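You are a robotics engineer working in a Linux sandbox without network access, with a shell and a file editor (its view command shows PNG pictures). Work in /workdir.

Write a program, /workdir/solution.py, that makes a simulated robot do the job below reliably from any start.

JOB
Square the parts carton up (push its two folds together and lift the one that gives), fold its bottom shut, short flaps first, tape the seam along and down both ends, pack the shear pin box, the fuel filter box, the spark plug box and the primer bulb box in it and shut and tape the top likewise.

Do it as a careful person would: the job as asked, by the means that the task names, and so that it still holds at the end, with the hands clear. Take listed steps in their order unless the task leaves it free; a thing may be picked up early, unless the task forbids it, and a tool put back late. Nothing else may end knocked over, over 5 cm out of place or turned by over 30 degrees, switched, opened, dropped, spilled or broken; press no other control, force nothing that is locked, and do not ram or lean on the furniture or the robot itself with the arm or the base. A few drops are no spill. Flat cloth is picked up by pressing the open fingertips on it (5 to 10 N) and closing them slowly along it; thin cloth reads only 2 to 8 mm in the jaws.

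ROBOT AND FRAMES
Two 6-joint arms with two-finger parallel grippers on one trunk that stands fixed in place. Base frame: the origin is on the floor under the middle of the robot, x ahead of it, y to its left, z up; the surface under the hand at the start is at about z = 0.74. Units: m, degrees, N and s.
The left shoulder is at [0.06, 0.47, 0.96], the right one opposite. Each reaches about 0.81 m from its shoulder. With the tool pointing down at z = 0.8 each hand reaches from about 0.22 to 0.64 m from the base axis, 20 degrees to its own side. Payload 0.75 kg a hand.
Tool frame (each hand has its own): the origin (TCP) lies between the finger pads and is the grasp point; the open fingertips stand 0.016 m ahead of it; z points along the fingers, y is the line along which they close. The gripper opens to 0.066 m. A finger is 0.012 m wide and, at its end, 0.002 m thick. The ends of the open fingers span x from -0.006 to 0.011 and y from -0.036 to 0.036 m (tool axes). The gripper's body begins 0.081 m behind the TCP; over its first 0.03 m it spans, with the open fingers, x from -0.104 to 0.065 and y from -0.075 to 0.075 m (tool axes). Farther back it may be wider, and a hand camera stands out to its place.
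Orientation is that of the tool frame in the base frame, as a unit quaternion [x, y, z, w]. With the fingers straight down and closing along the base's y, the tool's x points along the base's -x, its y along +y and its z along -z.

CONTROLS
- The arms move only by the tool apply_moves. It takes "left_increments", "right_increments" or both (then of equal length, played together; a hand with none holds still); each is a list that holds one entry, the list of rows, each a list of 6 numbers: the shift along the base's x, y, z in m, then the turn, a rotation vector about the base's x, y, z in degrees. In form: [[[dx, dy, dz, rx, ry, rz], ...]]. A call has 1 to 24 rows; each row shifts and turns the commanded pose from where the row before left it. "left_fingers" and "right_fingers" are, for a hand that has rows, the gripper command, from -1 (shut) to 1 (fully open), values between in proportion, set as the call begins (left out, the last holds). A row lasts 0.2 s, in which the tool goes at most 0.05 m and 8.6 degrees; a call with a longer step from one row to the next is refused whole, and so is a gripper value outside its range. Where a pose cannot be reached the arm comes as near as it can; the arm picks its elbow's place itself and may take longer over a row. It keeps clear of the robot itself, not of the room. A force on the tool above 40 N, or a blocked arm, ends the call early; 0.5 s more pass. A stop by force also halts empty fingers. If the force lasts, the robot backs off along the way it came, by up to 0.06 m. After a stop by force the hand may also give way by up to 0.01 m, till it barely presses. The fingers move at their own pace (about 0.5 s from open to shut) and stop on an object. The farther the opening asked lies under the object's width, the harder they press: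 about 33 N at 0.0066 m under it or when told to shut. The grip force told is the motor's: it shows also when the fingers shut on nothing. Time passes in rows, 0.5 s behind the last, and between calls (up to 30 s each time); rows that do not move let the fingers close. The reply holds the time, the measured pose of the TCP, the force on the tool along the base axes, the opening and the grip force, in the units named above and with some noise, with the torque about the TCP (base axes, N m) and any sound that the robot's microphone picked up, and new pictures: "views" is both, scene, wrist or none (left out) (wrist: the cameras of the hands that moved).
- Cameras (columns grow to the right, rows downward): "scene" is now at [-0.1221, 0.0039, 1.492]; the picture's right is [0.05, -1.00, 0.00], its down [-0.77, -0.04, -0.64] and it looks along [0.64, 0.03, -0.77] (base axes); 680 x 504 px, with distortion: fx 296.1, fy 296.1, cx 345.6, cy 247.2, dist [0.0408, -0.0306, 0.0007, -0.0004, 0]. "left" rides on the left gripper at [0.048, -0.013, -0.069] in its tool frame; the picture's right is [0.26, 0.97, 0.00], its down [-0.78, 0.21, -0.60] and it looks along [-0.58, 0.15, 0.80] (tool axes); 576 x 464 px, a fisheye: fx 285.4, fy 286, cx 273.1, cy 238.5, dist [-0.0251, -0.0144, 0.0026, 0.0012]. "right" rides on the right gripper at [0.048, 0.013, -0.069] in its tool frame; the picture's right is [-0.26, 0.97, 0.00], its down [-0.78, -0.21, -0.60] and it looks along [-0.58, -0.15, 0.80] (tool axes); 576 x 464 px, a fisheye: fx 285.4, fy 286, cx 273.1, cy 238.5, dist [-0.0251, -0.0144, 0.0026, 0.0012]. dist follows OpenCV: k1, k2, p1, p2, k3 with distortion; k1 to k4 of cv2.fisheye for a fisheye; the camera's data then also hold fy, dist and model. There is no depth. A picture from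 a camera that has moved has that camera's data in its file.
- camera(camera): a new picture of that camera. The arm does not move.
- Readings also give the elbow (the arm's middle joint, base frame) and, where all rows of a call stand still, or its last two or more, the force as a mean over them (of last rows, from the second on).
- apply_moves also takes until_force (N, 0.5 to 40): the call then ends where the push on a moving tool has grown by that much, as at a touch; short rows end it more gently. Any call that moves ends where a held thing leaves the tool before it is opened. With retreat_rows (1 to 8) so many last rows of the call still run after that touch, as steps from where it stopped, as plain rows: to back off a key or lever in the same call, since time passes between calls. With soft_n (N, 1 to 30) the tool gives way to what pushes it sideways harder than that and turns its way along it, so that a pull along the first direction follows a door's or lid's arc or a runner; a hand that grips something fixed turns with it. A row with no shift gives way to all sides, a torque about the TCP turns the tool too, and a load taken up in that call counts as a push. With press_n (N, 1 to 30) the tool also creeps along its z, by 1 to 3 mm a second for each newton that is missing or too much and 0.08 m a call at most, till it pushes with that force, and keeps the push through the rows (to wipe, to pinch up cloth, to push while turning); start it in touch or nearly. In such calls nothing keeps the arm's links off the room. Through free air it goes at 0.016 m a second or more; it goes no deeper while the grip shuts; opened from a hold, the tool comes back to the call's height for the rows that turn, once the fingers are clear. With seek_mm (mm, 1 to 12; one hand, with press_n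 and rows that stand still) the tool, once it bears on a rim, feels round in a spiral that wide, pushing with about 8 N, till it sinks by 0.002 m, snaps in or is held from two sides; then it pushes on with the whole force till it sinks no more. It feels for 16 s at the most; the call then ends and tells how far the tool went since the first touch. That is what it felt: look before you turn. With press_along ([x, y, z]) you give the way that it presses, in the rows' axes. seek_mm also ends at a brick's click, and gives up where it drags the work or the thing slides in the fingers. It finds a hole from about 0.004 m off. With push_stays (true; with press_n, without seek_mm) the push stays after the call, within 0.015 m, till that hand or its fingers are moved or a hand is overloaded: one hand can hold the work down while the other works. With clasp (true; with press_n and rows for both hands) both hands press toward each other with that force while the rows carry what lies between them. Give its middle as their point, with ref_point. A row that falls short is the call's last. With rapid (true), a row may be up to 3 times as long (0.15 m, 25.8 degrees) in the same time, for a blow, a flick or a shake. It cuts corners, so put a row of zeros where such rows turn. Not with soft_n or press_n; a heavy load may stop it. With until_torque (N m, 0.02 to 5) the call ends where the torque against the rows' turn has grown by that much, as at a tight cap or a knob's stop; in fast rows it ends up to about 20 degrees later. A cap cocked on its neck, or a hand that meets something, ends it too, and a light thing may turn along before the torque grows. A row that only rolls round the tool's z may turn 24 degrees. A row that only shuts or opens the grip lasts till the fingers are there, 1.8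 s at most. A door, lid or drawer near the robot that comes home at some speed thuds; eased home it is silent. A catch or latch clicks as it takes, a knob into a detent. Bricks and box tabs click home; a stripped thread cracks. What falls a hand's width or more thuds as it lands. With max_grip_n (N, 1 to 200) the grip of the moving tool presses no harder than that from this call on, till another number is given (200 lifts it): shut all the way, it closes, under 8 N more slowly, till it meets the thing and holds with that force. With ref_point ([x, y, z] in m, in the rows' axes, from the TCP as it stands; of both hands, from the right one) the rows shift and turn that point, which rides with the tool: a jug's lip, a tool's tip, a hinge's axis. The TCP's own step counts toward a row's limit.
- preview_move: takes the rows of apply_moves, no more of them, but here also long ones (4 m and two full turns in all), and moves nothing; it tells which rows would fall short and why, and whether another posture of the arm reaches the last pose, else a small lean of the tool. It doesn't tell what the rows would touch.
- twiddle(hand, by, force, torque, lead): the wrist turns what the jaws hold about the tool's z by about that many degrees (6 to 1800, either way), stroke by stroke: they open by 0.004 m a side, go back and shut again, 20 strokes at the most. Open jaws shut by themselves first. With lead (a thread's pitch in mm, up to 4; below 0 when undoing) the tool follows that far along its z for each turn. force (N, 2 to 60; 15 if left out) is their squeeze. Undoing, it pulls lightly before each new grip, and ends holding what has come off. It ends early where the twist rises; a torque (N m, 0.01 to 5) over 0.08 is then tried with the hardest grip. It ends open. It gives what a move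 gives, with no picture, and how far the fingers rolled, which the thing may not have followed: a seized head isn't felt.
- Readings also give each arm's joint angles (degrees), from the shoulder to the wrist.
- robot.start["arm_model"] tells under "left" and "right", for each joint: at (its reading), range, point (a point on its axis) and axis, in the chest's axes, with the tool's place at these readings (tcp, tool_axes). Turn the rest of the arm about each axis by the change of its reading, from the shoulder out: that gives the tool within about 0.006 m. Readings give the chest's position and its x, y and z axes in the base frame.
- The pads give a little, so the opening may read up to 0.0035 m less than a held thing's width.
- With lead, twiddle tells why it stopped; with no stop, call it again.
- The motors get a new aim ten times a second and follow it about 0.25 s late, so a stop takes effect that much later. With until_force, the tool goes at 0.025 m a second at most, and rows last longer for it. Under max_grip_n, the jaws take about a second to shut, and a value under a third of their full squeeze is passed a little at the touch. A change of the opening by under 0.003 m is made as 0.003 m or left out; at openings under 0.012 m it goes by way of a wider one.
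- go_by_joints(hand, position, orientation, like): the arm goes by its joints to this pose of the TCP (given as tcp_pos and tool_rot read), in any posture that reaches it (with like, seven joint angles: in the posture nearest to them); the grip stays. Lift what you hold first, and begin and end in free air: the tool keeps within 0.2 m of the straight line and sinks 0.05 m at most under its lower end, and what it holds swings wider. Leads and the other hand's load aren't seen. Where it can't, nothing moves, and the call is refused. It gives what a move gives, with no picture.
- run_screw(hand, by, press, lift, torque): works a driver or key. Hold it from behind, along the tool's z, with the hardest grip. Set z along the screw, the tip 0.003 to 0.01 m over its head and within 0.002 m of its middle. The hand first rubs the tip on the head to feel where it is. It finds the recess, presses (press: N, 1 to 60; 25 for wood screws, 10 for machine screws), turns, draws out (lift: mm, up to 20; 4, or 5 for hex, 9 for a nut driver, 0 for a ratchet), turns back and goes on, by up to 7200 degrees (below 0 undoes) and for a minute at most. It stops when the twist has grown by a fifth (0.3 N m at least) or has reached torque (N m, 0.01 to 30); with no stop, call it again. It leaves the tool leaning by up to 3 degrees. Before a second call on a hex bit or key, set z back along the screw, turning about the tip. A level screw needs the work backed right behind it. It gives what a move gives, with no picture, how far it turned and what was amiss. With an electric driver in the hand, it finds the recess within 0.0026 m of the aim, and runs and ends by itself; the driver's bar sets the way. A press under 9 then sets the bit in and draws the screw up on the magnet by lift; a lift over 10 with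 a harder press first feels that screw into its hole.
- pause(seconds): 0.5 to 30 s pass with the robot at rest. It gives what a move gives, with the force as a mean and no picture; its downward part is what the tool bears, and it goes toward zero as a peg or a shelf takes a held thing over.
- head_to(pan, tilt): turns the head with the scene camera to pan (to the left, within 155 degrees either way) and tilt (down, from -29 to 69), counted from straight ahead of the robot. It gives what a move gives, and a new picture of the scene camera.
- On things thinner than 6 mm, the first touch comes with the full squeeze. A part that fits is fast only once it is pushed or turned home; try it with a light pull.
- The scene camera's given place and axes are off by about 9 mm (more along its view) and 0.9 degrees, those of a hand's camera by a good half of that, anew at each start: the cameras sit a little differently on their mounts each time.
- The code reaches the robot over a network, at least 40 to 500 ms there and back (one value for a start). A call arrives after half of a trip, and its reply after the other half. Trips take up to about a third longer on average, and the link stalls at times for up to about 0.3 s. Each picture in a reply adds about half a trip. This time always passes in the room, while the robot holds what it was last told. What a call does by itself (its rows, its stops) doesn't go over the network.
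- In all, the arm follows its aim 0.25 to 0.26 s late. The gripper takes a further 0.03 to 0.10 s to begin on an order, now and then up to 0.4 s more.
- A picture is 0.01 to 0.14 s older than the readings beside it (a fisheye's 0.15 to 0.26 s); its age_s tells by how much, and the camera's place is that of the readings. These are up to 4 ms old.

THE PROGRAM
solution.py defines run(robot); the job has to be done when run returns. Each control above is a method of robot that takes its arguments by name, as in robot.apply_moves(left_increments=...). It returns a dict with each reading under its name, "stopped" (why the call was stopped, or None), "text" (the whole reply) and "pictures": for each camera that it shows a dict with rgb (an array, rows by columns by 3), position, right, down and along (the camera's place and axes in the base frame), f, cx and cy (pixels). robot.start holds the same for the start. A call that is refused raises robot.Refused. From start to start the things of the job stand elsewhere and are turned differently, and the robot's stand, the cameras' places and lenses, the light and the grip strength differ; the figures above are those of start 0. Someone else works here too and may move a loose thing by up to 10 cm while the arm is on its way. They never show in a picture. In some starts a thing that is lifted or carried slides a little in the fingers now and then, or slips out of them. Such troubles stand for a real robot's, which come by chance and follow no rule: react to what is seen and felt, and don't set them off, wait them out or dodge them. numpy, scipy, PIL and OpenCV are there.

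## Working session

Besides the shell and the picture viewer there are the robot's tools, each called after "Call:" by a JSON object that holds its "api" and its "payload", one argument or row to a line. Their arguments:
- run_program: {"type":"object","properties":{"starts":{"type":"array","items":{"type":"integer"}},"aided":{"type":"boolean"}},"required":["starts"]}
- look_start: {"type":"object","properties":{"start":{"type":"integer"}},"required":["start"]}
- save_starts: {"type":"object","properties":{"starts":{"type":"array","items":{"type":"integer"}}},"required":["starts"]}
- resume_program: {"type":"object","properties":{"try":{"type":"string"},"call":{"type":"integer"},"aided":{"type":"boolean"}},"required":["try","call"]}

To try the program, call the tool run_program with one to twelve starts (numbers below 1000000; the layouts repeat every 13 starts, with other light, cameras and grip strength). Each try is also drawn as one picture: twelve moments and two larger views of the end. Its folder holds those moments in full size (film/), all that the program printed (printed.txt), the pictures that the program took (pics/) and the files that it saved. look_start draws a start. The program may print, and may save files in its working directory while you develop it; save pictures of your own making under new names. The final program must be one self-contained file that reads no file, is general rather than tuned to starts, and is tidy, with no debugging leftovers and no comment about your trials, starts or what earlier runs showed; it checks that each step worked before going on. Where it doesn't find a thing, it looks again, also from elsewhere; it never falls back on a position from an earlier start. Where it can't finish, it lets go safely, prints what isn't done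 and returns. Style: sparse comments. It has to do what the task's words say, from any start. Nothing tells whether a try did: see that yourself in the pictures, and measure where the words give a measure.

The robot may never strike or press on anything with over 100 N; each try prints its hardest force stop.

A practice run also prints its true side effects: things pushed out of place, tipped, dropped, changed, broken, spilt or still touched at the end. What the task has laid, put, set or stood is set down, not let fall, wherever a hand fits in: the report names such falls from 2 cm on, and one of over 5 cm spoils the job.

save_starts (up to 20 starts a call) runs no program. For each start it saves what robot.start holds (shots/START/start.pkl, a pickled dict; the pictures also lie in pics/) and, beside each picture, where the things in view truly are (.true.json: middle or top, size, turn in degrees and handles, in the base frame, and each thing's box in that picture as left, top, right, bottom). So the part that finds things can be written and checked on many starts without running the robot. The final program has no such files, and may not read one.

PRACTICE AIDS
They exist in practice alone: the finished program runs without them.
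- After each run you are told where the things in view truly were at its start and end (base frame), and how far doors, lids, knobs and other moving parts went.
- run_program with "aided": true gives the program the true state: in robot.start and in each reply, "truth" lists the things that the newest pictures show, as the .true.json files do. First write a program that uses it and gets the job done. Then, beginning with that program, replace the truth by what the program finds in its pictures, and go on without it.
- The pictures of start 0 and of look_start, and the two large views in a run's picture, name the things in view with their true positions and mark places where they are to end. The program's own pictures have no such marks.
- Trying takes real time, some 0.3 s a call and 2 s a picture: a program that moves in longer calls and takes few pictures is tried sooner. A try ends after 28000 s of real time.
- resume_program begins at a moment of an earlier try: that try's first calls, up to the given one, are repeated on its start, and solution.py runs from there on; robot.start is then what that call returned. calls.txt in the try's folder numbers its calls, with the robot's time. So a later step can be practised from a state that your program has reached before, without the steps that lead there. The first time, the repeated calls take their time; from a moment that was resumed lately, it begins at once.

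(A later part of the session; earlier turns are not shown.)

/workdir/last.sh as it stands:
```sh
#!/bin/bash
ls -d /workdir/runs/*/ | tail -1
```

View /workdir/tmp/m.png

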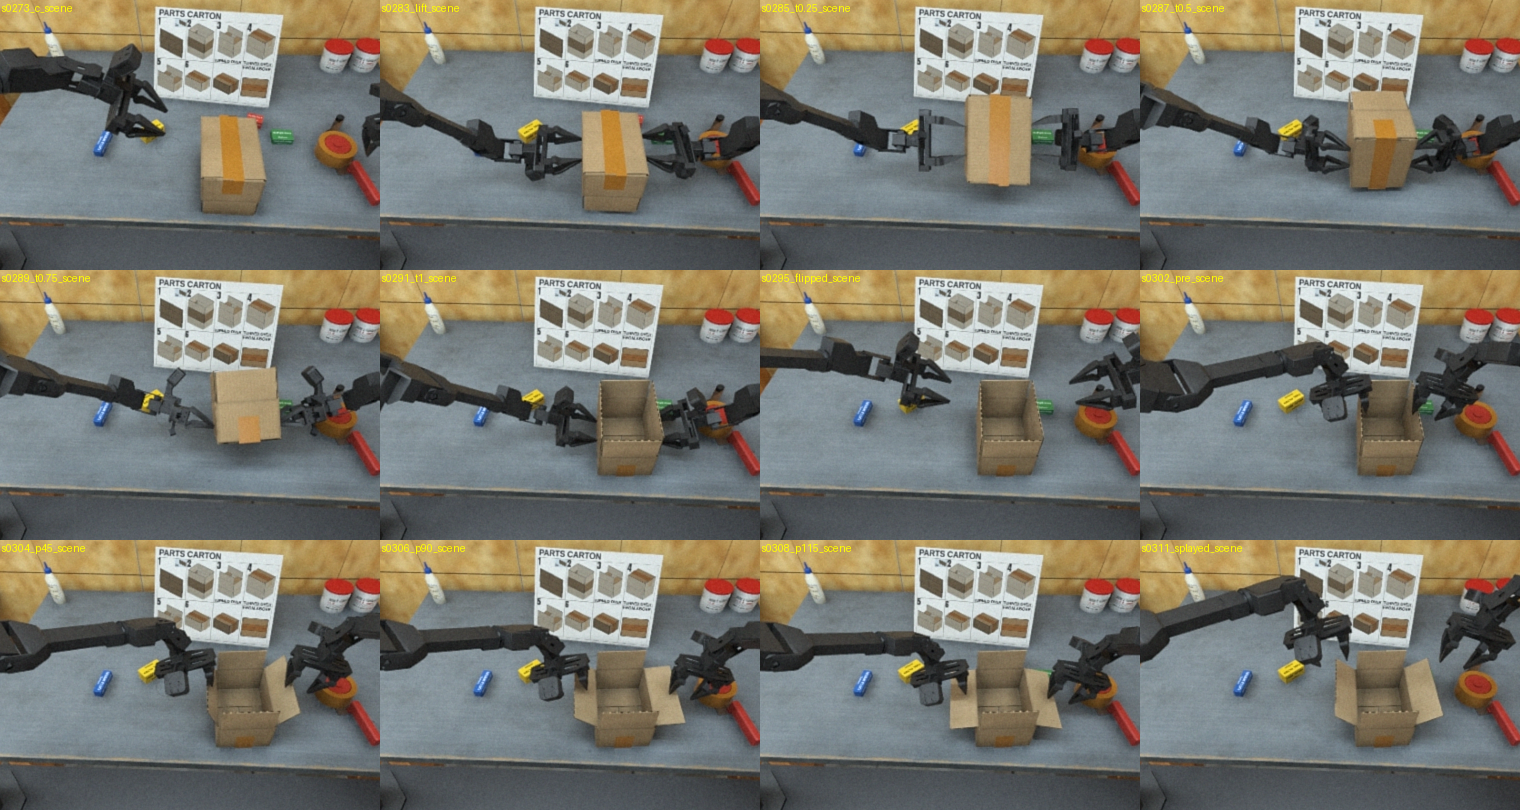

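```bash
cd /workdir; ls dev; cat dev/core.py
```

```text
__pycache__
ba.py
bot.py
chk.py
chk2.py
core.py
dbg.py
design.py
e1.py
e10.py
e11.py
e12.py
e13.py
e14.py
e15.py
e16.py
e17.py
e18.py
e2.py
e3.py
e4.py
e5.py
e6.py
e7.py
e8.py
e9.py
exp_cal.py
fit1.py
fit2.py
fit3.py
fit4.py
kin.py
t1.py
t2.py
t3.py
import cv2
import numpy as np
from scipy.optimize import least_squares
from scipy.spatial.transform import Rotation

# ---------------------------------------------------------------- geometry

X, Y, Z = np.eye(3)
HANDS = ('left', 'right')
SIDE = {'left': 1, 'right': -1}


class Failed(Exception):
    pass


def vec(*v):
    return np.array(v, float)


def norm(v):
    return np.linalg.norm(v, axis=-1)


def unit(v):
    v = np.asarray(v, float)
    return v / norm(v)[..., None]


def skew(v):
    return np.cross(np.eye(3), np.asarray(v)[..., None, :])


def rot(axis, deg):
    k, a = skew(axis), np.radians(deg)
    return np.eye(3) + np.sin(a) * k + (1 - np.cos(a)) * k @ k


def turn(v):
    return Rotation.from_rotvec(np.radians(v)).as_matrix()


def turn_of(R):
    return np.degrees(Rotation.from_matrix(R).as_rotvec())


def wrap(a, period=360):
    return (a + period / 2) % period - period / 2


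def heading(v):
    return np.degrees(np.arctan2(v[1], v[0]))


def cosd(a):
    return np.cos(np.radians(a))


def sind(a):
    return np.sin(np.radians(a))


def frame(z, x):
    z = unit(z)
    x = unit(x - z * (x @ z))
    return np.column_stack([x, np.cross(z, x), z])


DOWN = frame(-Z, -X)


def aim(head, tilt=0, roll=0):
    """Tool tilted from straight down toward a heading, then rolled about its own axis."""
    return rot(Z, head) @ rot(Y, -tilt) @ DOWN @ rot(Z, roll)


# ---------------------------------------------------------------- arm model

UPPER, BEND, FORE, HAND = np.hypot(.3, .06), np.degrees(np.arctan2(.06, .3)), .3, .1997
LEVEL = frame(X, -Z)
LIMITS = np.array([[-175, 175], [-104, 70], [2, 178], [-175, 175], [-105, 126], [-175, 175.]])


def shoulder(hand):
    return vec(.06, .47 * SIDE[hand], .96)


def chain(hand, q):
    """Tool pose, and the axis and a point of every joint."""
    s, top = SIDE[hand], shoulder(hand)
    waist = rot(Z, -s * q[0])
    elbow = top + waist @ rot(Y, q[1] + BEND)[:, 2] * UPPER
    fore = waist @ rot(Y, q[1] + q[2] - 90)
    wrist = elbow + fore[:, 0] * FORE
    rolled = fore @ rot(X, -s * q[3])
    R = rolled @ rot(Y, q[4]) @ rot(X, -s * q[5]) @ LEVEL
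    axes = np.array([-s * Z, waist[:, 1], waist[:, 1], -s * fore[:, 0], rolled[:, 1], -s * R[:, 2]])
    return wrist + R[:, 2] * HAND, R, axes, np.array([top, top, elbow, wrist, wrist, wrist])


def forward(hand, q):
    return chain(hand, q)[:2]


def inverse(hand, p, R, near=None):
    """Joint angles nearest to `near` (wrist bent down without it), or None beyond the arm's length."""
    s, w = SIDE[hand], p - R[:, 2] * HAND - shoulder(hand)
    d = norm(w)
    if not .05 < d < UPPER + FORE - 1e-4:
        return None
    q1 = -s * heading(w)
    q2 = np.degrees(np.arctan2(np.hypot(w[0], w[1]), w[2])
                    - np.arccos((UPPER ** 2 + d * d - FORE ** 2) / (2 * UPPER * d))) - BEND
    q3 = 180 - np.degrees(np.arccos((UPPER ** 2 + FORE ** 2 - d * d) / (2 * UPPER * FORE))) + BEND
    M = (rot(Z, -s * q1) @ rot(Y, q2 + q3 - 90)).T @ R @ LEVEL.T
    q = vec(q1, q2, q3, -s * np.degrees(np.arctan2(M[1, 0], -M[2, 0])),
            np.degrees(np.arccos(np.clip(M[0, 0], -1, 1))), -s * np.degrees(np.arctan2(M[0, 1], M[0, 2])))
    if near is None:
        return q
    both = [near + wrap(a - near) for a in (q, q * (1, 1, 1, 1, -1, 1) + (0, 0, 0, 180, 0, 180))]
    return min(both, key=lambda a: norm(a - near))


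def margin(q):
    return -99 if q is None else min((q - LIMITS[:, 0]).min(), (LIMITS[:, 1] - q).min())


def weight_torques(hand, q):
    p, R, axes, at = chain(hand, q)
    top, elbow, wrist = at[1:4]
    masses = [(.8, top + .7 * (elbow - top), 1), (.35, elbow + .4 * (wrist - elbow), 2),
              (.4, elbow + .8 * (wrist - elbow), 3), (.25, wrist + .04 * R[:, 2], 4),
              (.55, wrist + R @ vec(-.01, 0, .1), 5)]
    return sum((axes * np.cross(c - at, -9.81 * m * Z)).sum(1) * (np.arange(6) <= last) for m, c, last in masses)


def trail(hand, q, way):
    """How far the soft joints rest from their command, given the way each last moved."""
    load = weight_torques(hand, q)
    sag = vec(0, .11, -.41, 0, .1, 0) + vec(0, .19, .133, .94, .5, 0) * load
    return sag - way * (vec(.17, .55, .3, .2, .2, .25) + vec(0, .078, 0, 0, 0, 0) * np.abs(load))


STIFFNESS = vec(2.75, 4.6, 4.0, 1.25, 1.4, .4)
FREE = np.zeros(6)


def wrench(force, lever):
    return np.r_[force, np.cross(lever, force)]


class Arm:
    offset = mount = bias = way = push = FREE
    load = 0, np.zeros(3)

    def __init__(self, hand):
        self.hand = hand
        self.q = self.sent = None

    def command(self, q, way):
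        p, R, axes, at = chain(self.hand, q)
        w = self.push + wrench(self.load[0] * Z, R @ self.load[1])
        give = (axes * (np.cross(p - at, w[:3]) + w[3:])).sum(1) / STIFFNESS
        return forward(self.hand, q - self.offset - trail(self.hand, q, way) + self.bias + give)


def reading(reply, hand):
    return (np.array(reply[hand + '_tcp_pos']), Rotation.from_quat(reply[hand + '_tool_rot']).as_matrix(),
            np.delete(reply[hand + '_joint angles'], 2))


def corrected(hand, p, R, q, offset):
    (p0, R0), (p1, R1) = forward(hand, q), forward(hand, q + offset)
    return p + p1 - p0, R1 @ R0.T @ R


class View:
    """A hand camera's picture with its calibrated place."""

    def __init__(self, hand, picture, reply):
        self.hand, self.rgb = hand, picture['rgb']
        self.f, self.c = vec(picture['f'], picture.get('fy', picture['f'])), vec(picture['cx'], picture['cy'])
        self.dist = np.array(picture['dist'], float)
        self.read = reading(reply, hand)
        self.width = reply[hand + '_gripper_width']
        axes = np.column_stack([picture[k] for k in ('right', 'down', 'along')])
        p, R, _ = self.read
        self.seat = R.T @ (picture['position'] - p), R.T @ Rotation.from_matrix(axes).as_matrix()
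        self.place(np.zeros(6), np.zeros(6))

    def place(self, offset, mount):
        p, R = self.tool = corrected(self.hand, *self.read, offset)
        self.p = p + R @ (self.seat[0] + mount[:3])
        self.R = R @ turn(mount[3:]) @ self.seat[1]
        return self

    def bend(self, t):
        return 1 + np.polyval(np.r_[self.dist[::-1], 0], t * t)

    def project(self, points):
        c = (points - self.p) @ self.R
        r = norm(c[..., :2]) + 1e-12
        t = np.minimum(np.arctan2(r, c[..., 2]), 1.5)
        return c[..., :2] * (t * self.bend(t) / r)[..., None] * self.f + self.c

    def bearing(self, pixels):
        m = (pixels - self.c) / self.f
        r = t = norm(m) + 1e-12
        for _ in range(6):
            t = r / self.bend(t)
        return np.concatenate([m * (np.sin(t) / r)[..., None], np.cos(t)[..., None]], -1)

    def on_level(self, pixels, z):
        ray = self.bearing(pixels) @ self.R.T
        return self.p + ray * ((z - self.p[2]) / ray[..., 2])[..., None]


class Robot:
    """Moves the hands through true poses, making up for joint offsets, sag and friction."""

    def __init__(self, robot):
        self.api, self.reply = robot, robot.start
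        self.arm = {h: Arm(h) for h in HANDS}
        for h in HANDS:
            self.resync(h)

    def call(self, name, **args):
        self.reply = getattr(self.api, name)(**args)
        return self.reply

    def joints(self, hand):
        return reading(self.reply, hand)[2] + self.arm[hand].offset

    def pose(self, hand):
        return corrected(hand, *reading(self.reply, hand), self.arm[hand].offset)

    def goal(self, hand):
        return forward(hand, self.arm[hand].q)

    def width(self, hand):
        return self.reply[hand + '_gripper_width']

    def resync(self, hand):
        arm = self.arm[hand]
        arm.q, arm.way, arm.bias, arm.push = self.joints(hand), FREE, FREE, FREE
        arm.sent = arm.command(arm.q, 0)

    def anchor(self, hand, q):
        """Go by joints, which also makes the controller's aim known exactly."""
        arm = self.arm[hand]
        arm.q, arm.way, arm.bias, arm.push = q, FREE, FREE, FREE
        p, R = arm.sent = arm.command(q, 0)
        self.call('go_by_joints', hand=hand, position=p.tolist(),
                  orientation=Rotation.from_matrix(R).as_quat().tolist(), like=np.insert(q, 2, 0).tolist())

    def play(self, tracks, fingers=None, hold=2, **extra):
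        """Run joint tracks of equal length together; False if the robot stopped short."""
        aims = {}
        for h, track in tracks.items():
            arm, aims[h] = self.arm[h], []
            for stop in track:
                q, arm.push = stop[:6], stop[6:] if len(stop) > 6 else FREE
                arm.way = np.clip(arm.way + (q - arm.q) / .15, -1, 1)
                arm.q = q
                aims[h].append(arm.command(q, arm.way))
            aims[h] += aims[h][-1:] * (hold - 1) + [arm.command(arm.q, 0)] * (hold > 0)
        rows = {h: [] for h in tracks}
        for step in zip(*aims.values()):
            moves = {}
            for h, (p, R) in zip(aims, step):
                arm = self.arm[h]
                moves[h] = np.r_[p - arm.sent[0], turn_of(R @ arm.sent[1].T)]
                arm.sent = p, R
            n = 1 + int(max(max(norm(m[:3]) / .049, norm(m[3:]) / 8.5) for m in moves.values()))
            for h in rows:
                rows[h] += [(moves[h] / n).tolist()] * n
        grips = {h + '_fingers': float(v) for h, v in (fingers or {}).items()}
        for i in range(0, len(rows[h]), 24):
            self.call('apply_moves', **{h + '_increments': [r[i:i + 24]] for h, r in rows.items()}, **grips, **extra)
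            if self.reply['stopped']:
                for h in tracks:
                    self.resync(h)
                return False
        return True

    def trace(self, paths, step=.02, spin=6):
        """Joint tracks along straight lines through each hand's poses, which may carry a push."""
        q, push = {h: self.arm[h].q for h in paths}, {h: self.arm[h].push for h in paths}
        tracks = {h: [] for h in paths}
        for poses in zip(*paths.values()):
            legs = {}
            for h, (p, R, *rest) in zip(paths, poses):
                p0, R0 = forward(h, q[h])
                legs[h] = p0, R0, p - p0, turn_of(R @ R0.T), (rest[0] if rest else FREE) - push[h]
            n = 1 + int(max(max(norm(d) / step, norm(w) / spin, norm(f[:3]) / 3)
                            for _, _, d, w, f in legs.values()) - 1e-6)
            for h, (p0, R0, d, w, f) in legs.items():
                for t in np.arange(1, n + 1) / n:
                    q[h], push[h] = inverse(h, p0 + t * d, turn(t * w) @ R0, q[h]), push[h] + f / n
                    if margin(q[h]) < 0:
                        raise Failed(f'the {h} hand does not reach {np.round(p0 + t * d, 3)}')
                    tracks[h].append(np.r_[q[h], push[h]])
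        return tracks

    def follow(self, paths, step=.02, spin=6, **extra):
        return self.play(self.trace(paths, step, spin), **extra)

    def move(self, hand, p=None, R=None, push=FREE, grip=None, **extra):
        p0, R0 = self.goal(hand)
        pose = p0 if p is None else p, R0 if R is None else R, push
        return self.follow({hand: [pose]}, fingers=None if grip is None else {hand: grip}, **extra)

    def shift(self, hand, by, **extra):
        return self.move(hand, self.goal(hand)[0] + by, **extra)

    def swing(self, targets, **extra):
        """Straight in joint space."""
        n = 1 + int(max((np.abs(q - self.arm[h].q) / vec(4, 4, 5, 7, 7, 8)).max() for h, q in targets.items()))
        return self.play({h: np.linspace(self.arm[h].q, q, n + 1)[1:] for h, q in targets.items()}, **extra)

    def settle(self, *hands, within=.001):
        """Trim the command till hands that hang free are where they should be."""
        for _ in range(3):
            off = [h for h in hands if norm(self.pose(h)[0] - self.goal(h)[0]) > within]
            if not off:
                return
            for h in off:
                arm = self.arm[h]
                miss = inverse(h, *self.goal(h), arm.q) - inverse(h, *self.pose(h), arm.q)
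                arm.way = np.clip(miss / .1, -1, 1)
                arm.bias = np.clip(arm.bias + .6 * miss, -3, 3)
            self.play({h: [self.arm[h].q] for h in off}, hold=3)

    def look(self, *hands):
        reply = self.call('pause', seconds=.5)
        return [View(h, self.api.camera(camera=h)['pictures'][h], reply).place(self.arm[h].offset, self.arm[h].mount)
                for h in hands]


# ---------------------------------------------------------------- calibration

SURVEY = [(.27, .45, 1.08, -10, -10, 0), (.26, .40, 1.08, 80, 55, 130), (.35, .16, 1.04, 80, 60, 100),
          (.40, .35, 1.12, 40, 55, -150), (.38, .15, 1.06, -30, -20, 20), (.30, .20, 1.12, 40, -10, 30),
          (.25, .29, 1.12, -10, 65, -150), (.32, .17, 1.03, -30, 60, 140), (.40, .17, 1.05, -20, -20, -110),
          (.40, .32, 1.06, 35, -20, 0)]


def survey_joints(hand, x, y, z, head, tilt, roll):
    s = SIDE[hand]
    return inverse(hand, vec(x, s * y, z), aim(-s * head, tilt, -s * roll))


def survey(bot):
    views = []
    for k, stop in enumerate(SURVEY):
        targets = {h: survey_joints(h, *stop) for h in HANDS}
        if k == 0:
            for h in HANDS:
                p, R = bot.goal(h)
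                bot.move(h, vec(p[0], p[1], 1.08), grip=1, step=.04, hold=0)
                bot.anchor(h, targets[h])
        else:
            bot.swing(targets)
        views += bot.look(*HANDS)
    return views


def clear_pixels(views):
    """Where pictures taken with open fingers show the room, not the fingers or the lens rim."""
    bright = np.array([cv2.GaussianBlur(v.rgb.max(2), (0, 0), 1) for v in views])
    level = np.median(bright, 0)
    return level > .5 * np.percentile(level, 80)


def feature_tracks(views, features, tolerance):
    parent = {}

    def root(a):
        while parent.setdefault(a, a) != a:
            parent[a] = a = parent[parent[a]]
        return a

    for i, (rays, marks) in enumerate(features):
        for j, (rays2, marks2) in enumerate(features[:i]):
            alike = marks @ marks2.T
            best = alike.argmax(1)
            gap = 1 - np.partition(alike, -2, 1)[:, -2:]
            a = np.flatnonzero((alike.argmax(0)[best] == np.arange(len(best))) & (gap[:, 1] < .58 * gap[:, 0]))
            n = np.cross(unit(views[j].p - views[i].p), rays[a] @ views[i].R.T)
            a = a[np.abs((n * (rays2[best[a]] @ views[j].R.T)).sum(1)) < tolerance * np.maximum(norm(n), .2)]
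            if tolerance > .02 and len(a) > 10:
                flat = [r[:, :2] / r[:, 2:] for r in (rays[a], rays2[best[a]])]
                keep = cv2.findEssentialMat(*flat, np.eye(3), cv2.RANSAC, .999, .005)[1]
                a = a[keep[:, 0] > 0] if keep is not None else a[:0]
            if len(a) > 8:
                for k in a:
                    first = root((i, k))
                    parent[first] = root((j, best[k]))
    groups = {}
    for a in list(parent):
        groups.setdefault(root(a), []).append(a)
    groups = [g for g in groups.values() if len(g) > 2 and len({i for i, _ in g}) == len(g)]
    seen = [(i, n, features[i][0][k]) for n, g in enumerate(groups) for i, k in g]
    if len(groups) < 60:
        raise Failed('the cameras show too little to calibrate the arms')
    return [np.array(column) for column in zip(*seen)]


def adjust(views, state, cam, point, rays):
    """Bundle adjustment of joint offsets, camera mounts and a small slack of every view."""
    n, m = len(views), point.max() + 1
    sigma = np.r_[([3] * 6 + [.005] * 3 + [.5] * 3) * 2, ([.0005] * 3 + [.07] * 3) * n]

    def total(index, size, values):
        out = np.zeros((size,) + values.shape[1:])
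        np.add.at(out, index, values)
        return out

    points = None
    for k in range(16):
        chain_rule = np.zeros((n, 6, len(state)))
        for i, v in enumerate(views):
            a, own = 12 * HANDS.index(v.hand), slice(24 + 6 * i, 30 + 6 * i)
            v.place(state[a:a + 6], state[a + 6:a + 12] + state[own])
            _, R, axes, at = chain(v.hand, v.read[2] + state[a:a + 6])
            chain_rule[i, :, a:a + 6] = np.radians(np.c_[np.cross(axes, v.p - at), axes].T)
            chain_rule[i, :, a + 6:a + 12] = chain_rule[i, :, own] = np.kron(np.diag([1, np.radians(1)]), R)
        eyes = np.array([v.p for v in views])[cam]
        r = np.einsum('nij,nj->ni', np.array([v.R for v in views])[cam], rays)
        if points is None:
            across = np.eye(3) - r[:, :, None] * r[:, None]
            points = np.linalg.solve(total(point, m, across) + 1e-9 * np.eye(3),
                                     total(point, m, across @ eyes[..., None]))[..., 0]
        far = norm(points[point] - eyes)
        u = (points[point] - eyes) / far[:, None]
        miss = (u - r)[..., None]
        w = ((far > .1) / (1 + (norm(u - r) / max(.002, .04 * .65 ** k)) ** 2) / .002 ** 2)[:, None, None]
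        by_point = (np.eye(3) - u[:, :, None] * u[:, None]) / far[:, None, None]
        by_cam = np.concatenate([-by_point, skew(r)], 2)
        wp, wc = w * by_point.transpose(0, 2, 1), w * by_cam.transpose(0, 2, 1)
        spread = np.linalg.inv(total(point, m, wp @ by_point) + 30 * np.eye(3))
        pull = total(point, m, wp @ miss)[..., 0]
        link = np.zeros((n, 6, m, 3))
        link[cam, :, point] = wc @ by_point
        eased = np.einsum('nimj,mjk->nimk', link, spread).reshape(6 * n, -1)
        link, J = link.reshape(6 * n, -1), chain_rule.reshape(6 * n, -1)
        H = -eased @ link.T
        for i, block in enumerate(total(cam, n, wc @ by_cam)):
            H[6 * i:6 * i + 6, 6 * i:6 * i + 6] += block
        g = total(cam, n, wc @ miss).ravel() - eased @ pull.ravel()
        step = -np.linalg.solve(J.T @ H @ J + np.diag(sigma ** -2), J.T @ g + state / sigma ** 2)
        points = points - np.einsum('mij,mj->mi', spread, pull + (link.T @ J @ step).reshape(m, 3))
        state = state + step
    good = norm(u - r) < .004
    return state, points[np.bincount(point, good) > 2], good.mean()


def calibrate(views):
    """Joint offsets and camera mounts of both arms, and the points seen in the room."""
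    sift = cv2.SIFT_create(1500, contrastThreshold=.02, enable_precise_upscale=True)
    clear = {h: clear_pixels([v for v in views if v.hand == h]) for h in HANDS}
    features = []
    for v in views:
        mask = cv2.erode(clear[v.hand].astype(np.uint8), np.ones((9, 9)))
        spots, marks = sift.detectAndCompute(cv2.cvtColor(v.rgb, cv2.COLOR_RGB2GRAY), mask)
        small = np.array([s.size < 12 for s in spots])
        features.append((v.bearing(np.array([s.pt for s in spots])[small]),
                         np.sqrt(marks / marks.sum(1, keepdims=True))[small]))
    state = np.zeros(24 + 6 * len(views))
    for tolerance in (.2, .007):
        state, points, share = adjust(views, state, *feature_tracks(views, features, tolerance))
    if share < .6:
        raise Failed('the pictures do not agree on the calibration of the arms')
    return state[:24].reshape(2, 2, 6), points
```

```bash
cd /workdir; cat dev/dbg.py; cat sc.sh; cat dev/e6.py; cat dev/e8.py
```

```text
import builtins,pickle,json,os,time
from core import *
import core
np.set_printoptions(precision=4, suppress=True, linewidth=170)
def log(*a):
    with open('out.txt','a') as f: builtins.print(*a,file=f)
STRICT=[1]
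class Spy:
    def __init__(s,robot):
        s.robot=robot; s.start=robot.start; s.n=0; s.truth={}; s.fresh={}; s.note(robot.start)
    def note(s,r):
        if r.get('truth'):
            s.fresh={t['name'].replace('parts carton','').strip() or 'carton':t for t in r['truth']}; s.truth.update(s.fresh)
    def __getattr__(s,name):
        def f(**k):
            r=getattr(s.robot,name)(**k); s.n+=1; s.note(r)
            ex=[l for l in r['text'].split('\n') if not l.startswith(('t:','left_','right_','chest','head','left joints','right joints','pictures','stops so far'))]
            if name!='camera' and (r['stopped'] or ex): log(f'  !! call {s.n}',' | '.join(ex) or r['stopped'])
            if r['stopped'] and STRICT and 'until_force' not in k: raise SystemExit('stopped')
            return r
        return f
def show(b,tag='',hands=HANDS):
    o=f"[{b.api.n}] {tag} t={b.reply['t']}"
    for h in hands:
        p,R=b.pose(h); c,Rc=b.goal(h)
        o+=f"\n   {h[0]} p={p.round(3)} e={((p-c)*1e3).round(1)} er={turn_of(R@Rc.T).round(1)} F={np.round(b.reply[h+'_force']).astype(int)} w={b.width(h)} q={b.joints(h).round().astype(int)}"
    log(o)
def snap(b,tag='',cams=('scene',)):
    from PIL import Image
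    T={}
    for c in cams:
        r=b.api.camera(camera=c); T.update(b.api.fresh)
        Image.fromarray(r['pictures'][c]['rgb']).save(f's{b.api.n:04d}_{tag}_{c}.png')
    short=lambda n:''.join(w[0] for w in n.split())
    log(f'   [{b.api.n}] {tag}',' '.join(f"{short(n)}={t['now']:.0f}" for n,t in sorted(T.items()) if 'now' in t and round(t['now'])!=0),*[f"| {n} {t.get('centre',t.get('top'))} y{t.get('yaw')} t{t.get('tilt','')}" for n,t in T.items() if n in SHOWN])
    return T
def checkpoint(b,name,state=None):
    b.call('pause',seconds=.5)
    pickle.dump((b.arm,b.api.n,b.api.truth,state),open(f'ck_{name}.pkl','wb')); log(f'CHECKPOINT {name} call {b.api.n}')
def restore(robot,run,name):
    import glob
    b=Robot(Spy(robot)); b.arm,b.api.n,b.api.truth,state=pickle.load(open(glob.glob(f'/workdir/runs/{run}*/ck_{name}.pkl')[0],'rb'))
    return b,state
def jgo(b,h,p,R,**k):
    q=inverse(h,p,R); assert margin(q)>0,(h,p,q); b.swing({h:q},**k)
def brief(b,tag,hands=HANDS):
    log(f"[{b.api.n}] {tag} "+' | '.join(f"{h[0]} {(b.pose(h)[0]*1e3).round().astype(int)} e{((b.pose(h)[0]-b.goal(h)[0])*1e3).round().astype(int)} F{np.round(b.reply[h+'_force']).astype(int)} w{b.width(h)*1e3:.0f}" for h in hands))
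SHOWN=['inside']
def gunpose(T,r,hd,phi):
    d=rot(Z,hd)[:,0]; u=cosd(phi)*d+sind(phi)*Z; w=np.cross(Z,d); G=np.column_stack([u,np.cross(w,u),w])
    return r+G@T[0],G@T[1]
OFF=vec(.0055,-.005,.0045); TABLE=.7445
def ctruth(b,tag='c',cams=('scene',)):
    """centre, long axis a, tube axis n (toward bottom), alpha; from the newest truth"""
    T=snap(b,tag,cams); g=lambda n,k='centre': np.array(T[n][k])
    n=np.array(next(T[w+' wall']['axis'] for w in('left','back','right') if w+' wall' in T)); n=unit(n)
    al=next((T[w+' wall']['now'] if w!='back' else 180-T[w+' wall']['now']) for w in('left','back','right') if w+' wall' in T)
    P={}
    for w,off in(('left',.044),('right',.044),('back',.048),('front',.048)):
        for e,s in(('bottom',1),('top',-1)):
            if f'{w} {e} flap' in T: P[w]=g(f'{w} {e} flap','pivot')-s*off*n
        if w+' wall' in T: P[w]=g(w+' wall')
    if 'left' in P and 'right' in P: c=(P['left']+P['right'])/2; a=unit(P['right']-P['left'])
    else:
        c=(P['front']+P['back'])/2; a=unit(P['right']-c) if 'right' in P else unit(c-P['left'])
    log('      carton',(c*1e3).round().astype(int),'a',a.round(2),'n',n.round(2),'al',al)
    return c+OFF,a,n,al
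#!/bin/bash
# newest run: log and all scene snaps
cd /workdir; D=$(./last.sh); cut -c1-220 ${D}out.txt; python3 mos.py ${1:-4} ${2:-1} $(for f in ${D}s0*scene.png; do echo $f:${3:-150,100,530,370}; done) >/dev/null
from dbg import *
import dbg
dbg.SHOWN[:]=[]
EDGE=vec(-.006,0,.016)
def at(tip,R,pt=EDGE): return tip-R@pt,R
def square(b,c,e):
    hd=heading(e); RL,RR=aim(hd,45),aim(hd+180,30)
    A=c-.17*e; l=A+Z*(.012*sind(45)+.0025); r=c+.17*e+Z*(.012*sind(30)+.002); B=A+.2*e+Z*.004
    two=lambda gap,up:{'left':[at(l-gap*e+Z*up,RL)],'right':[at(r+gap*e+Z*up,RR)]}
    b.swing({h:inverse(h,*p[0]) for h,p in two(.02,.08).items()},fingers={h:1 for h in HANDS})
    b.follow(two(.012,.005)); b.settle(*HANDS); b.follow(two(.004,0),step=.005,hold=0); b.follow(two(-.011,0),step=.005); brief(b,'push')
    arc=lambda a,rho: at(B+rho*(cosd(a)*e+sind(a)*Z),RR)
    for aa in ((5,10,15,20),(25,30,40),(50,60,70,80,90,95)):
        b.follow({'right':[arc(a,.128) for a in aa]},step=.005); brief(b,f'a{aa[-1]}'); snap(b,f'a{aa[-1]}')
    b.follow({'left':[at(l-.03*e+Z*.02,RL),at(l-.17*e+Z*.09,RL)]},hold=0)
    b.follow({'right':[arc(a,.128) for a in range(100,166,5)]},step=.007); brief(b,'over'); snap(b,'over')
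    b.follow({'right':[arc(a,.128+(165-a)*.0002) for a in range(160,85,-5)]},step=.01); b.shift('right',e*.04+Z*.02)
TIP=vec(0,0,.016)
def stand(b,h,c,n,al,to):
    s=SIDE[h]; k=np.cross(Z,-n)   # turning about k lifts n
    def pose(t,bend,depth=.047,drop=0,up=0):
        Q=rot(k,90*t); m=c+(to-c)*t; m[2]=TABLE+.119*sind(90*t)+.074*cosd(90*t)+up
        B=Q@rot(k,bend); z=B@(-n*cosd(40)-s*k*sind(40)); y=B@Z
        R=frame(z,np.cross(y,z)*s)
        return m+Q@(n*.048+Z*.072-k*.07*cosd(al))+B@n*depth-Z*drop,R
    p,R=pose(0,28,drop=.018); log(p,inverse(h,p,R))
    jgo(b,h,p+n*.035+Z*.1,R,fingers={h:1}); b.move(h,p+n*.04); b.settle(h); b.move(h,p,step=.01); show(b,'at',[h])
    b.move(h,*pose(0,28),grip=-1,step=.005,hold=4); brief(b,'pinch',[h]); ctruth(b,'pinch')
    for ts in ((.1,.2,.3),(.4,.5,.6),(.7,.8,.9,1)):
        b.follow({h:[pose(t,28*(1-t),up=.003) for t in ts]},step=.012,spin=4); brief(b,'t',[h]); 
    b.move(h,*pose(1,0),step=.004); b.move(h,grip=.3,hold=4); b.shift(h,Z*.06)

def shorts(b,c,a,rim,end=150):
    """a points to the right hand's end"""
    out={'left':-a,'right':a}; R={h:aim(heading(-out[h]),18,SIDE[h]*90) for h in HANDS}
    def pose(h,ang,r=.04,off=0):
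        d=-out[h]*sind(ang)+Z*cosd(ang); nrm=out[h]*cosd(ang)+Z*sind(ang)
        p=vec(c[0],c[1],rim-.004)+out[h]*.102+d*r+nrm*(.003+off)
        y=R[h][:,1]; return at(p,R[h],vec(0,.034*np.sign(y@-out[h]),.016))
    b.swing({h:inverse(h,*pose(h,0,.1,.02)) for h in HANDS},fingers={h:1 for h in HANDS})
    b.follow({h:[pose(h,0,.045,.015)] for h in HANDS}); b.settle(*HANDS); show(b,'pre'); snap(b,'pre')
    for aa in ((0,15,30,45),(60,75),(90,100),(110,120),(135,end)):
        b.follow({h:[pose(h,x) for x in aa] for h in HANDS},step=.006); brief(b,f's{aa[-1]}'); ctruth(b,f's{aa[-1]}')
    b.follow({h:[pose(h,x) for x in (135,120,105,90)]+[pose(h,75,.04,.01)] for h in HANDS},step=.008); ctruth(b,'back')
    b.follow({h:[(b.goal(h)[0]+Z*.08+out[h]*.03,R[h])] for h in HANDS}); ctruth(b,'clear')
from e6 import *
def shear(b,c,a,al,m,to,yaw):
    top=c[2]+.048+.07
    def pose(h,c,a,al,up=0):
        m_=np.cross(Z,a)*np.sign(np.cross(Z,a0)@m); bb=a*cosd(al)+m_*sind(al); s=SIDE[h]
        p=vec(c[0],c[1],top-.012+up)+s*(.07*bb+.002*m_-.045*a)
        return p,aim(heading(s*a),40)
    a0=a
    b.shift('right',Z*.02)
    b.swing({h:inverse(h,*pose(h,c,a,al,.06)) for h in HANDS},fingers={h:.5 for h in HANDS})
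    b.follow({h:[pose(h,c,a,al)] for h in HANDS}); b.settle(*HANDS)
    b.follow({h:[pose(h,c,a,al)] for h in HANDS},fingers={h:-1 for h in HANDS},hold=4); brief(b,'pinch'); ctruth(b,'pinch')
    a1=rot(Z,yaw)@X
    for x in (np.linspace(al,110,5),(120,130,140),(146,153),(140,125,110,100,90)):
        b.follow({h:[pose(h,to,a1,v) for v in x] for h in HANDS},step=.01); brief(b,f'al{x[-1]}'); ctruth(b,f'al{x[-1]:.0f}')
    b.follow({h:[pose(h,to,a1,90)] for h in HANDS},fingers={h:.3 for h in HANDS},hold=4)
    b.follow({h:[pose(h,to,a1,90,.06)] for h in HANDS})
def run(robot):
    b,_=restore(robot,'024','upright')
    c,a,n,al=ctruth(b,'up')
    shear(b,c,a,al,X,vec(.39,0,0),-90)
    c,a,n,al=ctruth(b,'sheared'); checkpoint(b,'square')
    shorts(b,c,a,c[2]+.048); checkpoint(b,'shorts')
```

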